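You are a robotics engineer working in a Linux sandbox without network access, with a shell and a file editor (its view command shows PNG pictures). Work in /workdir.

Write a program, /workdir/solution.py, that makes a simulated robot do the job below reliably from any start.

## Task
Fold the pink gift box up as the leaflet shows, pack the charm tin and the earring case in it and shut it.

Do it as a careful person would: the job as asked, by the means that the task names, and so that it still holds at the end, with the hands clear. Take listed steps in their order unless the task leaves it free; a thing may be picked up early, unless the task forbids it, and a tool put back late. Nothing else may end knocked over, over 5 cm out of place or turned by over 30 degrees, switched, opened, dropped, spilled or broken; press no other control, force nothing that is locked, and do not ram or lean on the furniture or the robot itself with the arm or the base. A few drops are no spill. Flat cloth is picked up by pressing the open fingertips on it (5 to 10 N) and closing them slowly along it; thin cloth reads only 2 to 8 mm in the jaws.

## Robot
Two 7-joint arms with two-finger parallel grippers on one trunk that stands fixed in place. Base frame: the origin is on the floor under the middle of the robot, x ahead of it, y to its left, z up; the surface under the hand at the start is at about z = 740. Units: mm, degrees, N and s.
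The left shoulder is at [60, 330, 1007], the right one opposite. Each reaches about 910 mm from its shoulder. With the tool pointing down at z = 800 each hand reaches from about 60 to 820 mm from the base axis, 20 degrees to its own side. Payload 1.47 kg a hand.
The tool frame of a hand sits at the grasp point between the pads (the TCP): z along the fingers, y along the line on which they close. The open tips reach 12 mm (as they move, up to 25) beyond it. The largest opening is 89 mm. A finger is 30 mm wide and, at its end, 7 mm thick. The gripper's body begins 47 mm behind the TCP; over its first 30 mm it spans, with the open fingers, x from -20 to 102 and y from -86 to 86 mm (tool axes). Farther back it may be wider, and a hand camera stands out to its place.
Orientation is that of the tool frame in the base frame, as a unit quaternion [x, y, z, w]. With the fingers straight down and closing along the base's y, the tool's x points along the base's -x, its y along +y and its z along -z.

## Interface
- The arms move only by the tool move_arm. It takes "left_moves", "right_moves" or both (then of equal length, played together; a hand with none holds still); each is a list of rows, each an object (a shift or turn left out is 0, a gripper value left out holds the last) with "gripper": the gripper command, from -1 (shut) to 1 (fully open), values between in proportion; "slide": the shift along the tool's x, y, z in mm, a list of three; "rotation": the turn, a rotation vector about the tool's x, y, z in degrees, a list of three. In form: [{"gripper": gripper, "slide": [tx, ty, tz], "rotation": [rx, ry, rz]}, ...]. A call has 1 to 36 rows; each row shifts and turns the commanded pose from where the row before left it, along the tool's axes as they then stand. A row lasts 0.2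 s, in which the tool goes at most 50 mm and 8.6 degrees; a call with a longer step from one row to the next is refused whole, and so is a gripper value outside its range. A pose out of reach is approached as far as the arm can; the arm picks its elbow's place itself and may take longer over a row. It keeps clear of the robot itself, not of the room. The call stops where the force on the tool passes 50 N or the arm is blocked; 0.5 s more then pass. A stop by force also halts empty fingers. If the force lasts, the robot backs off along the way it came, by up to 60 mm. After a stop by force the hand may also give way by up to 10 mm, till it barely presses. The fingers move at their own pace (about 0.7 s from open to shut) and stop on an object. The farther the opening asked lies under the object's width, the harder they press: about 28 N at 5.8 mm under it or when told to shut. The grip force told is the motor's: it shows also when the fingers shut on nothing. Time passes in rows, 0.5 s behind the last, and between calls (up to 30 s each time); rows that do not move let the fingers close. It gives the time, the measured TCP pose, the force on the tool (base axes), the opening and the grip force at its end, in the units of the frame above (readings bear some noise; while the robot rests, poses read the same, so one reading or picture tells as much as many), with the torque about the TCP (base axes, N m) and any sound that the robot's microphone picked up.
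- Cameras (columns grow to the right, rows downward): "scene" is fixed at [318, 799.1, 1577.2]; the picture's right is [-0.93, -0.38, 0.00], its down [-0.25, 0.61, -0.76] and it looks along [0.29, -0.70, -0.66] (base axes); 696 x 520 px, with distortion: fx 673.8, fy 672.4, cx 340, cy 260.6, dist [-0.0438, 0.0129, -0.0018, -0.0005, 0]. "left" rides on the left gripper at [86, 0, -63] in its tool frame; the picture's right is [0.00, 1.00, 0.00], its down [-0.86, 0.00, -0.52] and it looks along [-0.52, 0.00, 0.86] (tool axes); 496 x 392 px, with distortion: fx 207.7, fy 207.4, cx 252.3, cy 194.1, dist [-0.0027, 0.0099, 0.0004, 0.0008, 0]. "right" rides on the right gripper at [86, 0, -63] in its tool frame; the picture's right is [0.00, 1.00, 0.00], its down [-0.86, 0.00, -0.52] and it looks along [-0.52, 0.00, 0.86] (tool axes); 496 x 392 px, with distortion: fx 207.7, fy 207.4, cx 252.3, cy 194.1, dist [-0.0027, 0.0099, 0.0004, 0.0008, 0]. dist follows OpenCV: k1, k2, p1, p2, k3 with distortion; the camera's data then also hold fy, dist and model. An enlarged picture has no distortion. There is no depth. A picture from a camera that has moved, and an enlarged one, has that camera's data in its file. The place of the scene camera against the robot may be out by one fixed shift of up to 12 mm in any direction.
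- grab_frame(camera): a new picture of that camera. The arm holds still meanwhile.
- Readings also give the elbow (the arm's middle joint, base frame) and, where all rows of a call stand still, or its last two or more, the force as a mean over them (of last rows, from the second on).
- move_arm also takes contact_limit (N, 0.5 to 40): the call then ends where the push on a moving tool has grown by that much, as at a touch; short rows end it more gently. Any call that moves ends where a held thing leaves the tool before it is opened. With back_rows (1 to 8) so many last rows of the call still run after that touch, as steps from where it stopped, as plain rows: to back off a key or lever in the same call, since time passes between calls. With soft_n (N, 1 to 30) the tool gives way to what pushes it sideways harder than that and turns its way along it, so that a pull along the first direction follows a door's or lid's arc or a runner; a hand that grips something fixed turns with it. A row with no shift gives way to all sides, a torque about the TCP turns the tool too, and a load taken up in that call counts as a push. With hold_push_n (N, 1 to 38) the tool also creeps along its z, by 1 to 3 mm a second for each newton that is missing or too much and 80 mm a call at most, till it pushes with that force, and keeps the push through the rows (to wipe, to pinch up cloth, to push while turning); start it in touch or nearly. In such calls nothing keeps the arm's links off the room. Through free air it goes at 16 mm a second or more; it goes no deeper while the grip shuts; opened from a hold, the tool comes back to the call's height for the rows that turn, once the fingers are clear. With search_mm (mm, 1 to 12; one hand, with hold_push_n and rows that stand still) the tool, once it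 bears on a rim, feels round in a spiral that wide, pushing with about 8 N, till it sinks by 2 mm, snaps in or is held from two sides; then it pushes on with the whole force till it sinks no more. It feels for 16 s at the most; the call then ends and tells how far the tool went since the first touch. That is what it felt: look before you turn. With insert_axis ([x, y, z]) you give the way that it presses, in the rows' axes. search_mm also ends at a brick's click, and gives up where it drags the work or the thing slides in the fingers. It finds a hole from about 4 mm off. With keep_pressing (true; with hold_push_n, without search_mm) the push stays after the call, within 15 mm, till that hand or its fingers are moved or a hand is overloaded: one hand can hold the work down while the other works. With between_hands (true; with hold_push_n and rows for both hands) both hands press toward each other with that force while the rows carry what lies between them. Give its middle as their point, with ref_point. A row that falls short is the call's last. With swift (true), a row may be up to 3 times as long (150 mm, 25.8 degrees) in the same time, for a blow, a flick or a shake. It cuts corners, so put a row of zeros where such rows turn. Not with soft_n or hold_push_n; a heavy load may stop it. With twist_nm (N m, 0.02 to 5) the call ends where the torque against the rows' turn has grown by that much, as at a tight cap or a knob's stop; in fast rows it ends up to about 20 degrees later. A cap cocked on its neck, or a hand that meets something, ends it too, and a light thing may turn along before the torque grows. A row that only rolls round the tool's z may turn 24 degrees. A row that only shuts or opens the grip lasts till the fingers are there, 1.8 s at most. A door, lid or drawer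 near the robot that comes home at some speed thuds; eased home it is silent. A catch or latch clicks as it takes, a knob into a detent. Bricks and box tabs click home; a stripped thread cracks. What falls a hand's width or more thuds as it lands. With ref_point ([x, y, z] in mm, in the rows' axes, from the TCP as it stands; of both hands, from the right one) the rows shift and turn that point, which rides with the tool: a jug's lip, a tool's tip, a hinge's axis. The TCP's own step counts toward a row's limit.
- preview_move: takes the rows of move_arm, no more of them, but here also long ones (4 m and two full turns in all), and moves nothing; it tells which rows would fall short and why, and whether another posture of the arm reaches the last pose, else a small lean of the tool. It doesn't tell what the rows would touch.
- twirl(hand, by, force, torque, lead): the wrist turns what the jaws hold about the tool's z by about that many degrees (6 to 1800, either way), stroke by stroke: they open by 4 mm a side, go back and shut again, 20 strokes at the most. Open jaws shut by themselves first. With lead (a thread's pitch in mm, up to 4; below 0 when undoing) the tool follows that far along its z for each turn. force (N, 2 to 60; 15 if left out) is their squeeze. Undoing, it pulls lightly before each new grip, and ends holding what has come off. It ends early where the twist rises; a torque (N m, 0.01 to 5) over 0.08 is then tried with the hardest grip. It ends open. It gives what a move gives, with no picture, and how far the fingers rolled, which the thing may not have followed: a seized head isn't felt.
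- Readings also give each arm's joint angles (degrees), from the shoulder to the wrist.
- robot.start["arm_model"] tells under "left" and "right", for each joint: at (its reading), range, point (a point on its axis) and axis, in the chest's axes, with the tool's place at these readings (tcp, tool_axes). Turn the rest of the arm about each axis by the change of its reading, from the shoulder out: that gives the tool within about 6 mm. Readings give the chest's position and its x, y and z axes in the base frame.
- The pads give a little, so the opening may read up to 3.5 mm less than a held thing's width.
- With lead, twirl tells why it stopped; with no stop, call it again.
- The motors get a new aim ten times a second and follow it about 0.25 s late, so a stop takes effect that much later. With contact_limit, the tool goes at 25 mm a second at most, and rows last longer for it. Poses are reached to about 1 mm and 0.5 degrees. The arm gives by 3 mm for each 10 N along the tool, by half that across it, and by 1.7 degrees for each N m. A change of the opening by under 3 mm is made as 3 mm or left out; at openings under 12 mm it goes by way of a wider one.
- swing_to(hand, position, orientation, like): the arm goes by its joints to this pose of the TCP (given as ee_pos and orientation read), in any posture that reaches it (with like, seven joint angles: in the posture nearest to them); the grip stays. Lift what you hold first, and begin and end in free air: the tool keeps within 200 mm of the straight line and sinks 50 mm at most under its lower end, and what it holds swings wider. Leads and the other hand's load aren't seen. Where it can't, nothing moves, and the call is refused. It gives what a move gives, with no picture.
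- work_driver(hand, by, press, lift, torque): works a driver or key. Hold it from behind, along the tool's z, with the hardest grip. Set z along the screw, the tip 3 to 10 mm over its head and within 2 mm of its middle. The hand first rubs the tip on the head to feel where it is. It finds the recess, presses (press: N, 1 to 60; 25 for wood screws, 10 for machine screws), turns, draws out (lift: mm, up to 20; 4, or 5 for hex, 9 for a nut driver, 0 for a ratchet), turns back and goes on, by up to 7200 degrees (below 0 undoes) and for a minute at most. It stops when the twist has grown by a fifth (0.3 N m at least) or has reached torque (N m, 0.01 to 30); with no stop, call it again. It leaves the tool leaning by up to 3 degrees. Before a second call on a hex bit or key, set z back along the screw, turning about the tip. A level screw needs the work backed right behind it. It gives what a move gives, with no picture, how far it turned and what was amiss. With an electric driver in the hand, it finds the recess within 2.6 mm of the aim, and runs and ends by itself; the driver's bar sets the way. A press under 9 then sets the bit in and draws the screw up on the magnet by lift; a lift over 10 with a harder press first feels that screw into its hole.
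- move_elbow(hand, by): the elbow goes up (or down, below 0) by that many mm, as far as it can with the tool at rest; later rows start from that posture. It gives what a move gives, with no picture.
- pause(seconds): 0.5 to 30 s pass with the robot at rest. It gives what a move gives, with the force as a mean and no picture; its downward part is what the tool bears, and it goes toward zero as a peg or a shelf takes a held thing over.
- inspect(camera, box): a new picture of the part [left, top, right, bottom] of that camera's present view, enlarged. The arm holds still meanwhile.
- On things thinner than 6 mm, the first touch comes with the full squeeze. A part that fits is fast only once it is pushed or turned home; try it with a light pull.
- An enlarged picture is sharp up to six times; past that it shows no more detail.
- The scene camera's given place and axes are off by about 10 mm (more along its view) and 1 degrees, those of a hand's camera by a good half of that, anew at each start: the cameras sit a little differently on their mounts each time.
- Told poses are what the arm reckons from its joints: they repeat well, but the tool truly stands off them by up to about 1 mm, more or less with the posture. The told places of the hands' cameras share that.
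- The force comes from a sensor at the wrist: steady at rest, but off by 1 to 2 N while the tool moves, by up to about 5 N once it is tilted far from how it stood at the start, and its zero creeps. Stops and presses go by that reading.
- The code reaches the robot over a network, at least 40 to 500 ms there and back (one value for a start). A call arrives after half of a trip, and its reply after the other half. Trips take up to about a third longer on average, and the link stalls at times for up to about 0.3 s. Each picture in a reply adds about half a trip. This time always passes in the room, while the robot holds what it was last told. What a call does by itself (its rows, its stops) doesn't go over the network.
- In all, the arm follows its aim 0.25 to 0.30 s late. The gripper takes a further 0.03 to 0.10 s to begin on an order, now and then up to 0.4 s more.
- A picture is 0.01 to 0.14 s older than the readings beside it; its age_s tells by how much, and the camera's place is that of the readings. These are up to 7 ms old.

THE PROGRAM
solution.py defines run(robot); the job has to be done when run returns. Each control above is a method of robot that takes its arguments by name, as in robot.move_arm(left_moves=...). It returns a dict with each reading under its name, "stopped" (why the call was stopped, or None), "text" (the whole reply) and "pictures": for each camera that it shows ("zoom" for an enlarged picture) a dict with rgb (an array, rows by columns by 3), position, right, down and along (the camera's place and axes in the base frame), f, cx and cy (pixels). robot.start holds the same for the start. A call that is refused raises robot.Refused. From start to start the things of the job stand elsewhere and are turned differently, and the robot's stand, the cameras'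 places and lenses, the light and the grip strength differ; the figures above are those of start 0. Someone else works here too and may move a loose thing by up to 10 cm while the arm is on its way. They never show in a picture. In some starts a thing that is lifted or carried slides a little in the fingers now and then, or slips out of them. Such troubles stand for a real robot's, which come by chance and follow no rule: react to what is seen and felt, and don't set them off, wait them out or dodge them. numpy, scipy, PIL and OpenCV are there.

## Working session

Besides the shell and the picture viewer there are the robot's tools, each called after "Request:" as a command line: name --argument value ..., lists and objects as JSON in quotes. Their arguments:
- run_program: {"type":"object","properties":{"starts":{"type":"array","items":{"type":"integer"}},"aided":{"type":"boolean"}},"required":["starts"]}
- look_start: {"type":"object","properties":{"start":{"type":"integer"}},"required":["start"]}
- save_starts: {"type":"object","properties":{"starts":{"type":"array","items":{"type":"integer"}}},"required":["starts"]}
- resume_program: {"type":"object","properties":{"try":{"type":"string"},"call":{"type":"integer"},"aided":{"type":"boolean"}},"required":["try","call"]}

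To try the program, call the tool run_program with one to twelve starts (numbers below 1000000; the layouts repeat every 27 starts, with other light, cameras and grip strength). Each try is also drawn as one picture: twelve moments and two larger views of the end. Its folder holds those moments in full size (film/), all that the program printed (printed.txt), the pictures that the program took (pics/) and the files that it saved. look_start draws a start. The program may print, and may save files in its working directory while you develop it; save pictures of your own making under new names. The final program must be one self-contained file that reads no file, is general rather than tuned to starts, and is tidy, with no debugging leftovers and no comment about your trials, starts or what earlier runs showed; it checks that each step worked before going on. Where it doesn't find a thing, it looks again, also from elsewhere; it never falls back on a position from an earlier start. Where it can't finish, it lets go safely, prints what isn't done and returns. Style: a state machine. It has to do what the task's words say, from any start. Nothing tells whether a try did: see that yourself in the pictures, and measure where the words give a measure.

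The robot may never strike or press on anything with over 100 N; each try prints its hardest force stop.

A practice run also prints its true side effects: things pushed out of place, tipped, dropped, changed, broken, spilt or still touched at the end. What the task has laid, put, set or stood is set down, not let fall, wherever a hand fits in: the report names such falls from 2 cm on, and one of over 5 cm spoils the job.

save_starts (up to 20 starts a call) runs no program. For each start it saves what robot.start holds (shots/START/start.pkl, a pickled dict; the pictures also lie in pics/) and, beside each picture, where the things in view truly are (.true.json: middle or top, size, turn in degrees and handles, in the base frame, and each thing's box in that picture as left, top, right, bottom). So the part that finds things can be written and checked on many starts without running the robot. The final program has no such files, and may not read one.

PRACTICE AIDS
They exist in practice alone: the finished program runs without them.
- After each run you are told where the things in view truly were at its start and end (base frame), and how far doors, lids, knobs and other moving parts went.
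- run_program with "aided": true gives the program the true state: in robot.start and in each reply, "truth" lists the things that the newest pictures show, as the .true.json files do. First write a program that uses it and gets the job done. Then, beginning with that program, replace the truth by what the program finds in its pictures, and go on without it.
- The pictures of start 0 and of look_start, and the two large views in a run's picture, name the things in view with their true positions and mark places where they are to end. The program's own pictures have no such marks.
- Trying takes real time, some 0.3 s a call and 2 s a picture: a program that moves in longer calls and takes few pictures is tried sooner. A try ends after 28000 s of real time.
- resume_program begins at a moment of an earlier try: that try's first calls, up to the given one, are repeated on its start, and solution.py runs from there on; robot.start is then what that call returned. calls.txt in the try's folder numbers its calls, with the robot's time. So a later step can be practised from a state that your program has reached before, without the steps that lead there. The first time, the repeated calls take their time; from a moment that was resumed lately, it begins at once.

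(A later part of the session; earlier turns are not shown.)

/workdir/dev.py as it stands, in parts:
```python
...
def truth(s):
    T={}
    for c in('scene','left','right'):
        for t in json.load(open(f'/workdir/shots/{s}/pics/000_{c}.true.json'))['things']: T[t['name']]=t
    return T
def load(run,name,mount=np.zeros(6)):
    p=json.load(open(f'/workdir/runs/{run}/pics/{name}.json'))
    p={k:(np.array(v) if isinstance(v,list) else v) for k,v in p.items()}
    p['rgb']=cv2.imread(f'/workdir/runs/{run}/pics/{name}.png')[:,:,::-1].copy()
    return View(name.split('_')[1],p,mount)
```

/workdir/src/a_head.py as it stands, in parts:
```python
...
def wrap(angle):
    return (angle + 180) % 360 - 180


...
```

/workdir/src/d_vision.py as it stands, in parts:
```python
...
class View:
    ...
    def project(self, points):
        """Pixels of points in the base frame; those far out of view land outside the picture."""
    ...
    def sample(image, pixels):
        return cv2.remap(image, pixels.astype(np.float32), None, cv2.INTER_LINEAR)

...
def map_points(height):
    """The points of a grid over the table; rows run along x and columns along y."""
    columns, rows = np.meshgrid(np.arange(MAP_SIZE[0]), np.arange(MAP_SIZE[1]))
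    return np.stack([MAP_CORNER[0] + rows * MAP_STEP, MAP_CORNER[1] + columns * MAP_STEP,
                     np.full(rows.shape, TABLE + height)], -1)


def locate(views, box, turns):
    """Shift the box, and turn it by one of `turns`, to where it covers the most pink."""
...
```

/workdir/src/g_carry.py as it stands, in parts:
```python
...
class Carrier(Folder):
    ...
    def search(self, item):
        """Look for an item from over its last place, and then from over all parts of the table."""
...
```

```bash
cd /workdir; cat devrun.py t9.py lg sm jstat.py sub.py pic.py
```

```text
# dev wrapper: exec'd by solution.py
import inspect,glob,time,pickle,os,traceback
for f in sorted(glob.glob('/workdir/src/[a-z]_*.py')): exec(compile(open(f).read(),f,'exec'))
np.set_printoptions(precision=1,suppress=True,linewidth=200)
SHORT=lambda n:'LID' if n=='lid' else ''.join(w[0] for w in n.replace('lid ','').split()).upper()
class Spy:
    def __init__(s,r): s.r=r; s.start=r.start; s.Refused=r.Refused; s.n=0; s.T={}; s.take(r.start); s.log=[]
    def take(s,x):
        if isinstance(x,dict):
            for t in x.get('truth') or []: s.T[t['name'].replace('pink gift box','').strip() or 'box']=t
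        return x
    def __getattr__(s,k):
        def f(**kw):
            s.n+=1; x=s.take(getattr(s.r,k)(**kw))
            if 'left_joint angles' in x and k not in('grab_frame',):
                fn=[f.function for f in inspect.stack(0) if f.filename.endswith(('f_fold.py','g_carry.py','h_job.py','e_bench.py'))]
                with open(s.logname.replace('logs','jl'),'a') as f:
                    for h in HANDS:
                        if k=='move_arm' and h+'_moves' not in kw or kw.get('hand',h)!=h: continue
                        print(s.n,h[0],*['%.0f'%v for v in x[h+'_joint angles']],'|',*['%.0f'%v for v in x[h+'_elbow']],'|','<'.join(fn[:3]),file=f)
            if x.get('stopped'): s.say('   stop',x['stopped'][:60])
            for l in x['text'].split('\n'):
                if 'heard' in l or 'out of reach' in l: s.say('   !!',l[:120])
            if s.watch and k=='move_arm' and any(f.function in s.watch for f in inspect.stack(0)):
                s.job.arms.reading=x; s.job.tag('  . g%.0f'%x['right_gripper_force' if 'right_moves' in kw else 'left_gripper_force'],'left' if 'left_moves' in kw else 'right')
            if k=='move_arm':
                names=[f.function for f in inspect.stack(0)]
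                for fn in list(s.inject):
                    if fn in names:
                        s.inject[fn]-=1
                        if s.inject[fn]==0:
                            del s.inject[fn]; s.say('   !! INJECT',fn); x=dict(x,stopped='passed its limit (injected)')
            return x
        return f
    watch=(); inject={}
    def say(s,*a):
        with open(s.logname,'a') as f: print(s.n,*a,file=f)
    def angles(s): return {SHORT(k):t['now'] for k,t in s.T.items() if 'now' in t}
class Dev(Job):
    stop_at=None
    def tag(s,t,h=None):
        T=s.robot.T; o=t
        if h and s.box: o+=f" {h[0]}{s.box.local(s.arms.tip(h))} F{s.arms.force(h)@s.box.axes} oF{s.arms.force(OTHER[h])@s.box.axes} w{s.arms.width(h)}"
        if 'box' in T and s.box:
            b=T['box']; A=s.robot.angles(); o+=f" | true {b['centre']} {b['yaw']} err{-s.box.local(b['centre'])[:2]} {wrap(s.box.yaw-b['yaw']):.1f} "
            o+=' '.join(f"{SHORT(n)}={A[SHORT(n)]:.0f}/{v:.0f}" for n,v in s.box.folds.items() if SHORT(n) in A and (abs(v)>2 or abs(A[SHORT(n)])>2))
        elif s.box: o+=f" | ({s.box.x:.0f},{s.box.y:.0f},{s.box.yaw:.1f}) "+' '.join(f"{SHORT(n)}={v:.0f}" for n,v in s.box.folds.items() if abs(v)>2)
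        s.robot.say(o)
def traced(name):
    def f(s,*a,**k):
        try: r=getattr(Job,name)(s,*a,**k)
        except Trouble as e: s.tag(f'{name} TROUBLE {e}'); raise
        h=a[0] if a and isinstance(a[0],str) and a[0] in HANDS else 'left' if name in('bear_on_back_ears','press_tabs_home','lift_lid_by_flap','crease_back_wall','lower_lid','tuck_flap') else 'right' if name in('crease_front_wall','bend_wall_top','raise_curled_wall','pinch_inner_wall','press','carry_by_front_wall') else None
        x=''
        if name=='look': h=None; x=f' {s.share:.2f}'
        if name in('take','set_down'): x=str([(it.name[:5],s.seen[it].p[:2],round(s.seen[it].misfit,1),s.robot.T.get(it.name,{}).get('centre')) for it in s.seen])
        if name=='offset_in_hand': x=str(r)
        if name=='survey': x=f' P1 {s.folding_place.x} {s.mounts["left"]} {s.mounts["right"]}'
        if name in STATES:
            x+=' -> '+(r.__name__ if r else 'END')
            if r: s.save(r.__name__)
        s.tag(('== ' if name in STATES else '')+name+x,h)
        if name in STATES and r and r.__name__==s.stop_at: return None
        return r
    f.__name__=name; return f
STATES=[n for n,v in vars(Job).items() if callable(v) and n in 'survey clear_space place_blank fold_sides fold_ears roll_front_wall lock_tabs fold_wings turn_box fold_flap raise_back_wall pack_tin pack_case shut_lid check finish'.split()]
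for n in STATES+[n for n in 'look press lift_edge sweep sweep_ear stand_sides crease_front_wall bear_on_back_ears bend_wall_top raise_curled_wall pinch_inner_wall press_tabs_home carry_by_front_wall lift_lid_by_flap crease_back_wall lower_lid tuck_flap take set_down offset_in_hand search recover'.split() if hasattr(Job,n)]: setattr(Dev,n,traced(n))
_fit=fit
def fit(*a,**k):
    r=_fit(*a,**k); Dev.share=r[1]; return r
def _pack(v):
    if isinstance(v,Box): return ('BOX',v.x,v.y,v.yaw,v.folds)
    if isinstance(v,Item): return ('ITEM',v.name)
    if isinstance(v,Sighting): return ('SIGHT',*v)
    if isinstance(v,Pose): return ('POSE',*v)
    if isinstance(v,dict): return {_pack(k):_pack(x) for k,x in v.items()}
    if isinstance(v,set): return {_pack(x) for x in v}
    return v
def _unpack(v):
    if isinstance(v,tuple) and v and isinstance(v[0],str):
        if v[0]=='BOX': return Box(*v[1:])
        if v[0]=='ITEM': return TIN if v[1]==TIN.name else CASE
        if v[0]=='SIGHT': return Sighting(*v[1:])
        if v[0]=='POSE': return Pose(*v[1:])
    if isinstance(v,dict): return {_unpack(k):_unpack(x) for k,x in v.items()}
    if isinstance(v,set): return {_unpack(x) for x in v}
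    return v
def key(r): return '%.1f_%.0f_%.0f'%(r['time_s'],r['left_ee_pos'][0],r['right_ee_pos'][1])
def save(s,state):
    d={k:_pack(v) for k,v in vars(s).items() if k not in('robot','arms') and not callable(v)}
    pickle.dump((state,d,_pack(s.arms.aim),s.robot.n,s.robot.start.get('arm_model')),open(f'/workdir/state/{s.robot.name}_{s.robot.n}.pkl','wb'))
Dev.save=save
def begin(robot,resume=None):
    spy=Spy(robot); n=len(glob.glob('/workdir/logs/*'))
    while True:
        try: os.close(os.open(f'/workdir/logs/{n:03d}.txt',os.O_CREAT|os.O_EXCL)); break
        except FileExistsError: n+=1
    spy.name=f'{n:03d}'; spy.logname=f'/workdir/logs/{n:03d}.txt'; print('log',spy.name); spy.say(os.getcwd(),time.ctime())
    first='survey'
    if resume:
        spy.start=dict(robot.start); extra=0
        if 'left_ee_pos' not in spy.start: spy.start.update(robot.pause(seconds=0.5)); extra=1
    if isinstance(resume,list):
        def dist(r):
            aim=_unpack(pickle.load(open(f'/workdir/state/{r}.pkl','rb'))[2]); return sum(np.linalg.norm(aim[h].p-spy.start[h+'_ee_pos']) for h in HANDS)
        resume=min(resume,key=dist); spy.say('resume',resume)
    if resume:
        first,d,aim,spy.n,am=pickle.load(open(f'/workdir/state/{resume}.pkl','rb'))
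        spy.n+=extra
        spy.start['arm_model']=am
    j=Dev(spy); spy.job=j
    if resume: vars(j).update({k:_unpack(v) for k,v in d.items()}); j.arms.aim=_unpack(aim)
    return j,first
def devrun(robot,resume=None,stop_at=None,watch=(),inject={}):
    j,first=begin(robot,resume); j.robot.inject=dict(inject.get(int(os.getcwd().split('start')[-1]),{})); first={'pack':'pack_tin'}.get(first,first); j.robot.watch=watch; j.stop_at=stop_at
    try: j.run(getattr(j,first))
    except Exception as e: j.robot.say(traceback.format_exc()[-900:]); print('EXC',repr(e)[:200])
    j.tag('end t=%.0f %s'%(j.arms.reading['time_s'],time.ctime()))
exec(open('/workdir/looks.py').read().split("if __name__")[0])
log=int(sys.argv[1]); L=open(f'logs/{log:03d}.txt').read().split('\n'); run=L[0].split()[1].split('/')[-1]
pics=sorted(f[:-4] for f in os.listdir(f'runs/{run}/pics') if f.endswith('png') and not f.startswith('000'))[:9]
pics=[p for p in pics if 'scene' not in p]
g=re.search(r'true \[(.*?), (.*?), .*?\] (\S+)',L[1]); true=Box(*map(float,g.groups()))
V=[load(run,p) for p in pics]
m={c:np.zeros(6) for c in HANDS}; b=locate(V[2:],true,np.arange(0,360,4)); print('loc',b.x-true.x,b.y-true.y,b.yaw-true.yaw)
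for reaches in((14,10,5,3,2),(3,2,2)):
    b,sh=fit(V,b,mounts=m,reaches=reaches); print(round(b.x-true.x,1),round(b.y-true.y,1),round(b.yaw-true.yaw,1),round(sh,2),m)
    for p,v in zip(pics,V):
        e=find_edges(v,b,3); r=edge_errors(v,b.frames(),e)[e.found]; bb,s=fit([v],b)
        print(' ',p,len(e.found),e.found.sum(),'rms %.2f mean %.2f'%(np.sqrt((r**2).mean()),r.mean()),'%.1f %.1f %.1f'%(bb.x-b.x,bb.y-b.y,bb.yaw-b.yaw))
sheet([overlay(v,b,1) for v in V],'cal12.png',4)
#!/bin/bash
f=logs/$(printf %03d $((10#$1))).txt
sed 's/true \[[^]]*\]//' $f | sed -E 's/ (FW|WT|IW|RS|LS|RFE|LFE|RBE|LBE)=(88|89|90|91)\/(89|90|91)//g; s/array//g; s/\[ +/[/g; s/ +/ /g' | tail -${2:-60} | cut -c1-${3:-200}
#!/bin/bash
# summary of logs
for n in "$@"; do f=logs/$(printf %03d $((10#$n))).txt; echo "--- $n $(head -1 $f)"; grep -E 'TROUBLE|!!|Traceback|Error|end t|stop .*(passed|blocked)' $f | sed 's/true \[[^]]*\]//' | sed -E 's/ (FW|WT|IW|RS|LS|RFE|LFE|RBE|LBE)=(88|89|90|91)\/(89|90|91)//g; s/array//g; s/\[ +/[/g; s/ +/ /g'| cut -c1-210; done
import sys,collections
W=collections.defaultdict(list)
for n in sys.argv[1:]:
    for l in open(f'jl/{int(n):03d}.txt'):
        a,e,fn=l.split('|'); a=a.split(); q=list(map(float,a[2:])); e=list(map(float,e.split())); fn=fn.strip()
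        why=[f'J{i+1}' for i in(0,2,4,6) if abs(q[i])>160]+(['elbowy'] if abs(e[1])>490 else [])+(['J4'] if q[3]>168 else [])
        if why: W[(a[1],fn,' '.join(why))].append((n,a[0],q,e))
for k,v in sorted(W.items(),key=lambda kv:-len(kv[1])): print(len(v),k,sorted({x[0] for x in v}),v[0][1:])
def sub(f,a,b,n=1):
    f='/workdir/'+f; s=open(f).read(); assert s.count(a)>=1,(f,a); open(f,'w').write(s.replace(a,b,n))
import os,sys
def pic(run,call):
    calls=[int(l.split()[0]) for l in open(f'/workdir/runs/{run}/calls.txt') if 'grab_frame' in l]
    pics=sorted(f[:-4] for f in os.listdir(f'/workdir/runs/{run}/pics') if f.endswith('png') and not f.startswith('000'))
    calls=calls[-len(pics):]
    return pics[calls.index(max(c for c in calls if c<=call))]
if __name__=='__main__': print(*[f'runs/{sys.argv[1]}/pics/{pic(sys.argv[1],int(c))}.png' for c in sys.argv[2:]])
```

```bash
cd /workdir; cat looks.py | head -40; python t9.py 38
```

```text
# offline regression of look(): python3 looks.py LOG...
import sys,re,os
exec(open('/workdir/dev.py').read())
SHORT=lambda n:'LID' if n=='lid' else ''.join(w[0] for w in n.replace('lid ','').split()).upper()
LONG={SHORT(n):n for n in PANELS}
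def cases(log):
    L=open(f'/workdir/logs/{log:03d}.txt').read().split('\n'); run=L[0].split()[1].split('/')[-1]
    calls=[int(l.split()[0]) for l in open(f'/workdir/runs/{run}/calls.txt') if 'grab_frame' in l]
    pics=sorted(f[:-4] for f in os.listdir(f'/workdir/runs/{run}/pics') if f.endswith('png') and not f.startswith('000'))
    assert len(calls)==len(pics),(len(calls),len(pics))
    sts=sorted(glob.glob(f'/workdir/state/{log:03d}_*.pkl'))
    if not sts: return
    m=pickle.load(open(sts[0],'rb'))[1]['mounts']
    for l in L:
        if ' look ' not in l[:12]: continue
        n=int(l.split()[0]); g=re.search(r'true \[(.*?), (.*?), .*?\] (\S+)',l)
        folds=dict.fromkeys(PANELS,0.0); folds.update({LONG[k]:float(a) for k,a,b in re.findall(r'(\w+)=(-?\d+)/(-?\d+)',l)})
        name=pics[calls.index(n)]
        yield n,load(run,name,m[name.split('_')[1]]),Box(*map(float,g.groups()),folds)
if __name__=='__main__':
  for log in map(int,sys.argv[1:]):
    for n,v,true in cases(log):
        loose=[k for k,a in true.folds.items() if abs(a)>3 and not (true.folds['inner wall']>80 and k in('front wall','wall top','inner wall','left front ear','right front ear'))]
        if not loose: continue
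        o=f'{log} {n} {v.camera[0]}'
        for dx,dy in((2,2),(0,17),(0,-17),(17,0)):
            b,sh=fit([v],true.moved(dx,dy)); b,sh=fit([v],b,loose); o+=f' | {b.x-true.x:5.1f} {b.y-true.y:5.1f} {wrap(b.yaw-true.yaw):4.1f} {sh:.2f}'
        print(o)
loc -4.0 -5.0 0.0
-1.3 0.2 -0.3 0.99 {'left': array([ 0.06, -0.02,  0.12,  0.  ,  0.22,  2.21]), 'right': array([ 0.03, -0.48, -0.29, -0.94, -0.29,  8.88])}
  004_left 7 7 rms 0.06 mean 0.02 -1.1 -1.1 -0.6
  005_right 70 70 rms 0.58 mean 0.39 1.6 0.1 -0.1
  008_left 0 0 rms nan mean nan 0.0 0.0 0.0
  011_left 2 2 rms 0.07 mean 0.03 -0.9 -0.4 0.0
  014_left 0 0 rms nan mean nan 0.0 0.0 0.0
  018_right 102 102 rms 0.35 mean 0.01 -0.2 -0.1 0.0
  020_right 94 94 rms 0.30 mean -0.01 0.0 -0.0 0.0
  023_right 156 156 rms 0.13 mean 0.01 0.1 -0.0 0.0
-1.3 0.2 -0.3 0.99 {'left': array([ 0.06, -0.02,  0.12,  0.  ,  0.24,  2.27]), 'right': array([ 0.04, -0.49, -0.27, -0.94, -0.19,  8.79])}
  004_left 7 7 rms 0.06 mean 0.02 -1.0 -1.0 -0.6
  005_right 70 70 rms 0.63 mean 0.42 1.8 0.0 -0.1
  008_left 0 0 rms nan mean nan 0.0 0.0 0.0
  011_left 2 2 rms 0.07 mean 0.02 -0.9 -0.4 0.0
  014_left 0 0 rms nan mean nan 0.0 0.0 0.0
  018_right 102 102 rms 0.35 mean 0.01 -0.2 -0.1 0.0
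  020_right 93 93 rms 0.29 mean -0.02 0.1 -0.1 -0.0
  023_right 157 157 rms 0.20 mean -0.01 0.1 0.0 0.0/workdir/t9.py:12: RuntimeWarning: Mean of empty slice.
  print(' ',p,len(e.found),e.found.sum(),'rms %.2f mean %.2f'%(np.sqrt((r**2).mean()),r.mean()),'%.1f %.1f %.1f'%(bb.x-b.x,bb.y-b.y,bb.yaw-b.yaw))
numpy/_core/_methods.py:144: RuntimeWarning: invalid value encountered in scalar divide
  ret = ret.dtype.type(ret / rcount)
```

View /workdir/my/cal12.png

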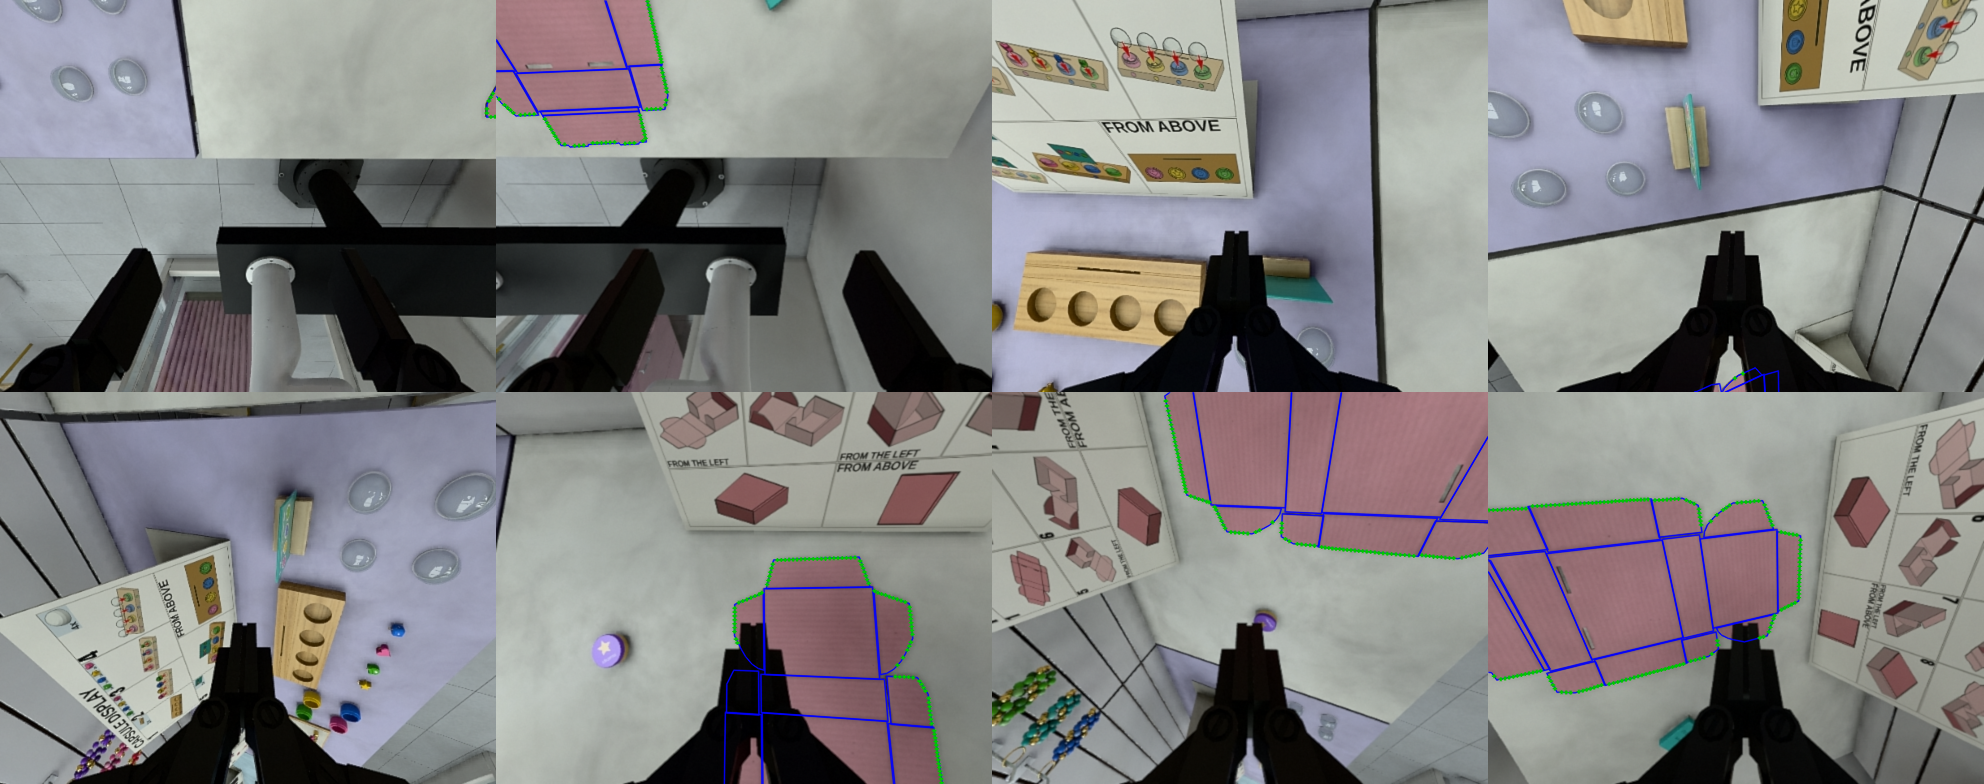

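```bash
cd /workdir; cat dev.py; head -3 logs/038.txt | cut -c1-300; ls runs/062_start12/pics | head -24; cat > t10.py <<'E'
exec(open('/workdir/looks.py').read().split("if __name__")[0])
for log in map(int,sys.argv[1:]):
    L=open(f'logs/{log:03d}.txt').read().split('\n'); run=L[0].split()[1].split('/')[-1]
    pics=sorted(f[:-4] for f in os.listdir(f'runs/{run}/pics') if f.endswith('png') and not f.startswith('000'))[:3]
    g=re.search(r'true \[(.*?), (.*?), .*?\] (\S+)',L[1]); true=Box(*map(float,g.groups()))
    V=[load(run,p) for p in pics]
    b=locate(V,Box(550,0,0),np.arange(0,360,5)); print(log,run,pics,round(b.x-true.x),round(b.y-true.y),round(wrap(b.yaw-true.yaw)))
    if len(sys.argv)==2:
        grid=map_points(CARD); ims=[((v.sample(v.evidence,v.project(grid))+1)*127).astype(np.uint8) for v in V]
        cv2.imwrite('my/ev.png',np.vstack([np.hstack(ims),np.hstack([cv2.resize(v.picture['rgb'][...,::-1],(380,290)) for v in V])]))
E
python t10.py 38; python t10.py $(seq 18 27) $(seq 31 42)
```

```text
import pickle,json,time,glob
for f in sorted(glob.glob('/workdir/src/[a-d]_*.py')): exec(open(f).read())
np.set_printoptions(precision=2,suppress=True,linewidth=160)
def overlay(v,box,k=2,edges=True):
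    im=cv2.resize(v.picture['rgb'],None,fx=k,fy=k,interpolation=cv2.INTER_CUBIC)
    S=lambda p:np.round(((p+0.5)*k-0.5)*16).astype(np.int32)
    for _,pl in box.faces(v.eye).values(): cv2.polylines(im,[S(v.project(pl))],True,(0,0,255),1,cv2.LINE_AA,4)
    if edges:
        e=find_edges(v,box,2)
        for p,f in zip(e.pixel,e.found): cv2.circle(im,tuple(int(x) for x in S(p)),24,(0,200,0) if f else (255,0,0),-1,cv2.LINE_AA,4)
    return im
def sheet(ims,name,cols=3):
    h,w=ims[0].shape[:2]; ims=[cv2.resize(i,(w,h)) for i in ims]+[np.zeros_like(ims[0])]*(-len(ims)%cols)
    cv2.imwrite('/workdir/my/'+name,np.vstack([np.hstack(ims[i:i+cols]) for i in range(0,len(ims),cols)])[:,:,::-1])
def truth(s):
    T={}
    for c in('scene','left','right'):
        for t in json.load(open(f'/workdir/shots/{s}/pics/000_{c}.true.json'))['things']: T[t['name']]=t
    return T
def load(run,name,mount=np.zeros(6)):
    p=json.load(open(f'/workdir/runs/{run}/pics/{name}.json'))
    p={k:(np.array(v) if isinstance(v,list) else v) for k,v in p.items()}
    p['rgb']=cv2.imread(f'/workdir/runs/{run}/pics/{name}.png')[:,:,::-1].copy()
    return View(name.split('_')[1],p,mount)
0 /workdir/runs/062_start12 Sun Dec 27 16:41:18 2026
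19 == survey P1 491.0 [ 0.1 -0.   0.1 -0.   0.2  2.2] [ 0.  -0.5 -0.3 -0.9 -0.3  8.9] -> clear_space | true [576.0, -115.0, 741.0] -87.0 err[-0.3 -1.2] -0.3 
21 search | true [576.0, -115.0, 741.0] -87.0 err[-0.3 -1.2] -0.3 
000_left.json
000_left.png
000_right.json
000_right.png
000_scene.json
000_scene.png
004_left.json
004_left.png
005_right.json
005_right.png
006_scene.json
006_scene.png
008_left.json
008_left.png
011_left.json
011_left.png
014_left.json
014_left.png
018_right.json
018_right.png
020_right.json
020_right.png
023_right.json
023_right.png
38 062_start12 ['004_left', '005_right', '006_scene'] 264 763 -38
18 058_start6 ['004_left', '005_right', '006_scene'] 9 9 1
19 058_start5 ['004_left', '005_right', '006_scene'] 4 -12 -3
20 058_start9 ['004_left', '005_right', '006_scene'] 9 9 1
21 058_start1 ['004_left', '005_right', '006_scene'] -5 -8 2
22 058_start2 ['004_left', '005_right', '006_scene'] 44 -41 1
23 058_start3 ['004_left', '005_right', '006_scene'] 22 0 1
24 058_start0 ['004_left', '005_right', '006_scene'] 23 -52 -4
25 058_start8 ['004_left', '005_right', '006_scene'] -5 -7 -2
26 058_start7 ['004_left', '005_right', '006_scene'] -3 -35 -2
27 058_start4 ['004_left', '005_right', '006_scene'] 563 66 46
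31 062_start10 ['004_left', '005_right', '006_scene'] 637 -83 -93
32 062_start17 ['004_left', '005_right', '006_scene'] -11 -20 -6
33 062_start16 ['004_left', '005_right', '006_scene'] -9 3 -1
34 062_start11 ['004_left', '005_right', '006_scene'] 18 -4 -2
35 062_start15 ['004_left', '005_right', '006_scene'] 5 3 2
36 062_start13 ['004_left', '005_right', '006_scene'] 356 632 -9
37 062_start18 ['004_left', '005_right', '006_scene'] -9 -16 2
38 062_start12 ['004_left', '005_right', '006_scene'] 264 763 -38
39 062_start19 ['004_left', '005_right', '006_scene'] 0 -5 -1
40 062_start0 ['004_left', '005_right', '006_scene'] 23 -52 -4
41 062_start25 ['004_left', '005_right', '006_scene'] 0 -39 -2
42 062_start14 ['004_left', '005_right', '006_scene'] 0 -30 1Traceback (most recent call last):
  File "/workdir/t10.py", line 10, in <module>
    cv2.imwrite('my/ev.png',np.vstack([np.hstack(ims),np.hstack([cv2.resize(v.picture['rgb'][...,::-1],(380,290)) for v in V])]))
                            ~~~~~~~~~^^^^^^^^^^^^^^^^^^^^^^^^^^^^^^^^^^^^^^^^^^^^^^^^^^^^^^^^^^^^^^^^^^^^^^^^^^^^^^^^^^^^^^^^^^^
    return _nx.concatenate(arrs, 0, dtype=dtype, casting=casting)
           ~~~~~~~~~~~~~~~^^^^^^^^^^^^^^^^^^^^^^^^^^^^^^^^^^^^^^^
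ValueError: all the input arrays must have same number of dimensions, but the array at index 0 has 2 dimension(s) and the array at index 1 has 3 dimension(s)
```

```bash
cd /workdir; cat > t11.py <<'E'
exec(open('/workdir/looks.py').read().split("if __name__")[0])
rows=[]
for log in map(int,sys.argv[1:]):
    L=open(f'logs/{log:03d}.txt').read().split('\n'); run=L[0].split()[1].split('/')[-1]
    pics=sorted(f[:-4] for f in os.listdir(f'runs/{run}/pics') if f.endswith('png') and not f.startswith('000'))[:3]
    V=[load(run,p) for p in pics]
    grid=map_points(CARD); ev=[v.sample(v.evidence,v.project(grid)) for v in V]
    ev.append(np.clip(sum(ev),-1,1))
    rows.append(np.hstack([cv2.cvtColor(((e+1)*127).astype(np.uint8),cv2.COLOR_GRAY2BGR) for e in ev]+[cv2.resize(V[2].picture['rgb'][...,::-1],(380,290))]))
cv2.imwrite('my/ev.png',np.vstack(rows))
E
python t11.py 38 27 31 36; python - <<'E'
exec(open('/workdir/dev.py').read())
for s in range(27):
    T=truth(s); b=[t for n,t in T.items() if n=='pink gift box']
    print(s,b[0].get('centre'),b[0].get('yaw'), [(t['centre'][:2]) for n,t in T.items() if n in('charm tin','earring case')])
E
```

```text
0 [689.0, 12.0, 741.0] 39.0 [[753.0, 349.0], [634.0, -217.0]]
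1 [537.0, -32.0, 741.0] -117.0 [[664.0, 202.0], [655.0, -305.0]]
2 [580.0, -91.0, 741.0] -76.0 [[467.0, 352.0], [590.0, -328.0]]
3 [506.0, 16.0, 741.0] -86.0 [[467.0, 224.0], [488.0, -201.0]]
4 [585.0, -58.0, 741.0] -126.0 [[488.0, 204.0], [591.0, -318.0]]
5 [500.0, -112.0, 741.0] -72.0 [[533.0, 123.0], [409.0, -348.0]]
6 [555.0, 91.0, 741.0] -121.0 [[622.0, 329.0], [485.0, -234.0]]
7 [647.0, -49.0, 741.0] 37.0 [[617.0, 275.0], [487.0, -289.0]]
8 [541.0, 51.0, 741.0] -48.0 [[441.0, 264.0], [473.0, -269.0]]
9 [551.0, 3.0, 741.0] 29.0 [[619.0, 283.0], [666.0, -266.0]]
10 [503.0, 11.0, 741.0] -97.0 [[488.0, 207.0], [537.0, -240.0]]
11 [554.0, 40.0, 741.0] -73.0 [[560.0, 310.0], [579.0, -214.0]]
12 [576.0, -115.0, 741.0] -87.0 [[709.0, 208.0], [617.0, -404.0]]
13 [460.0, -52.0, 741.0] -76.0 [[513.0, 204.0], [527.0, -331.0]]
14 [548.0, 218.0, 741.0] -151.0 [[729.0, 436.0], [643.0, -162.0]]
15 [503.0, 45.0, 741.0] -117.0 [[514.0, 266.0], [449.0, -184.0]]
16 [497.0, 69.0, 741.0] 81.0 [[507.0, 309.0], [503.0, -259.0]]
17 [583.0, -24.0, 741.0] 101.0 [[611.0, 208.0], [658.0, -305.0]]
18 [541.0, 60.0, 741.0] -72.0 [[542.0, 332.0], [461.0, -260.0]]
19 [508.0, -231.0, 741.0] 101.0 [[513.0, 83.0], [510.0, -455.0]]
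20 [524.0, -97.0, 741.0] -127.0 [[531.0, 212.0], [513.0, -324.0]]
21 [529.0, 27.0, 741.0] -97.0 [[531.0, 275.0], [484.0, -339.0]]
22 [579.0, 7.0, 741.0] -118.0 [[659.0, 333.0], [596.0, -252.0]]
23 [552.0, 80.0, 741.0] -93.0 [[572.0, 283.0], [591.0, -127.0]]
24 [496.0, 67.0, 741.0] -100.0 [[588.0, 272.0], [495.0, -144.0]]
25 [568.0, -69.0, 741.0] -83.0 [[517.0, 131.0], [722.0, -265.0]]
26 [551.0, 48.0, 741.0] -75.0 [[589.0, 274.0], [536.0, -209.0]]
```

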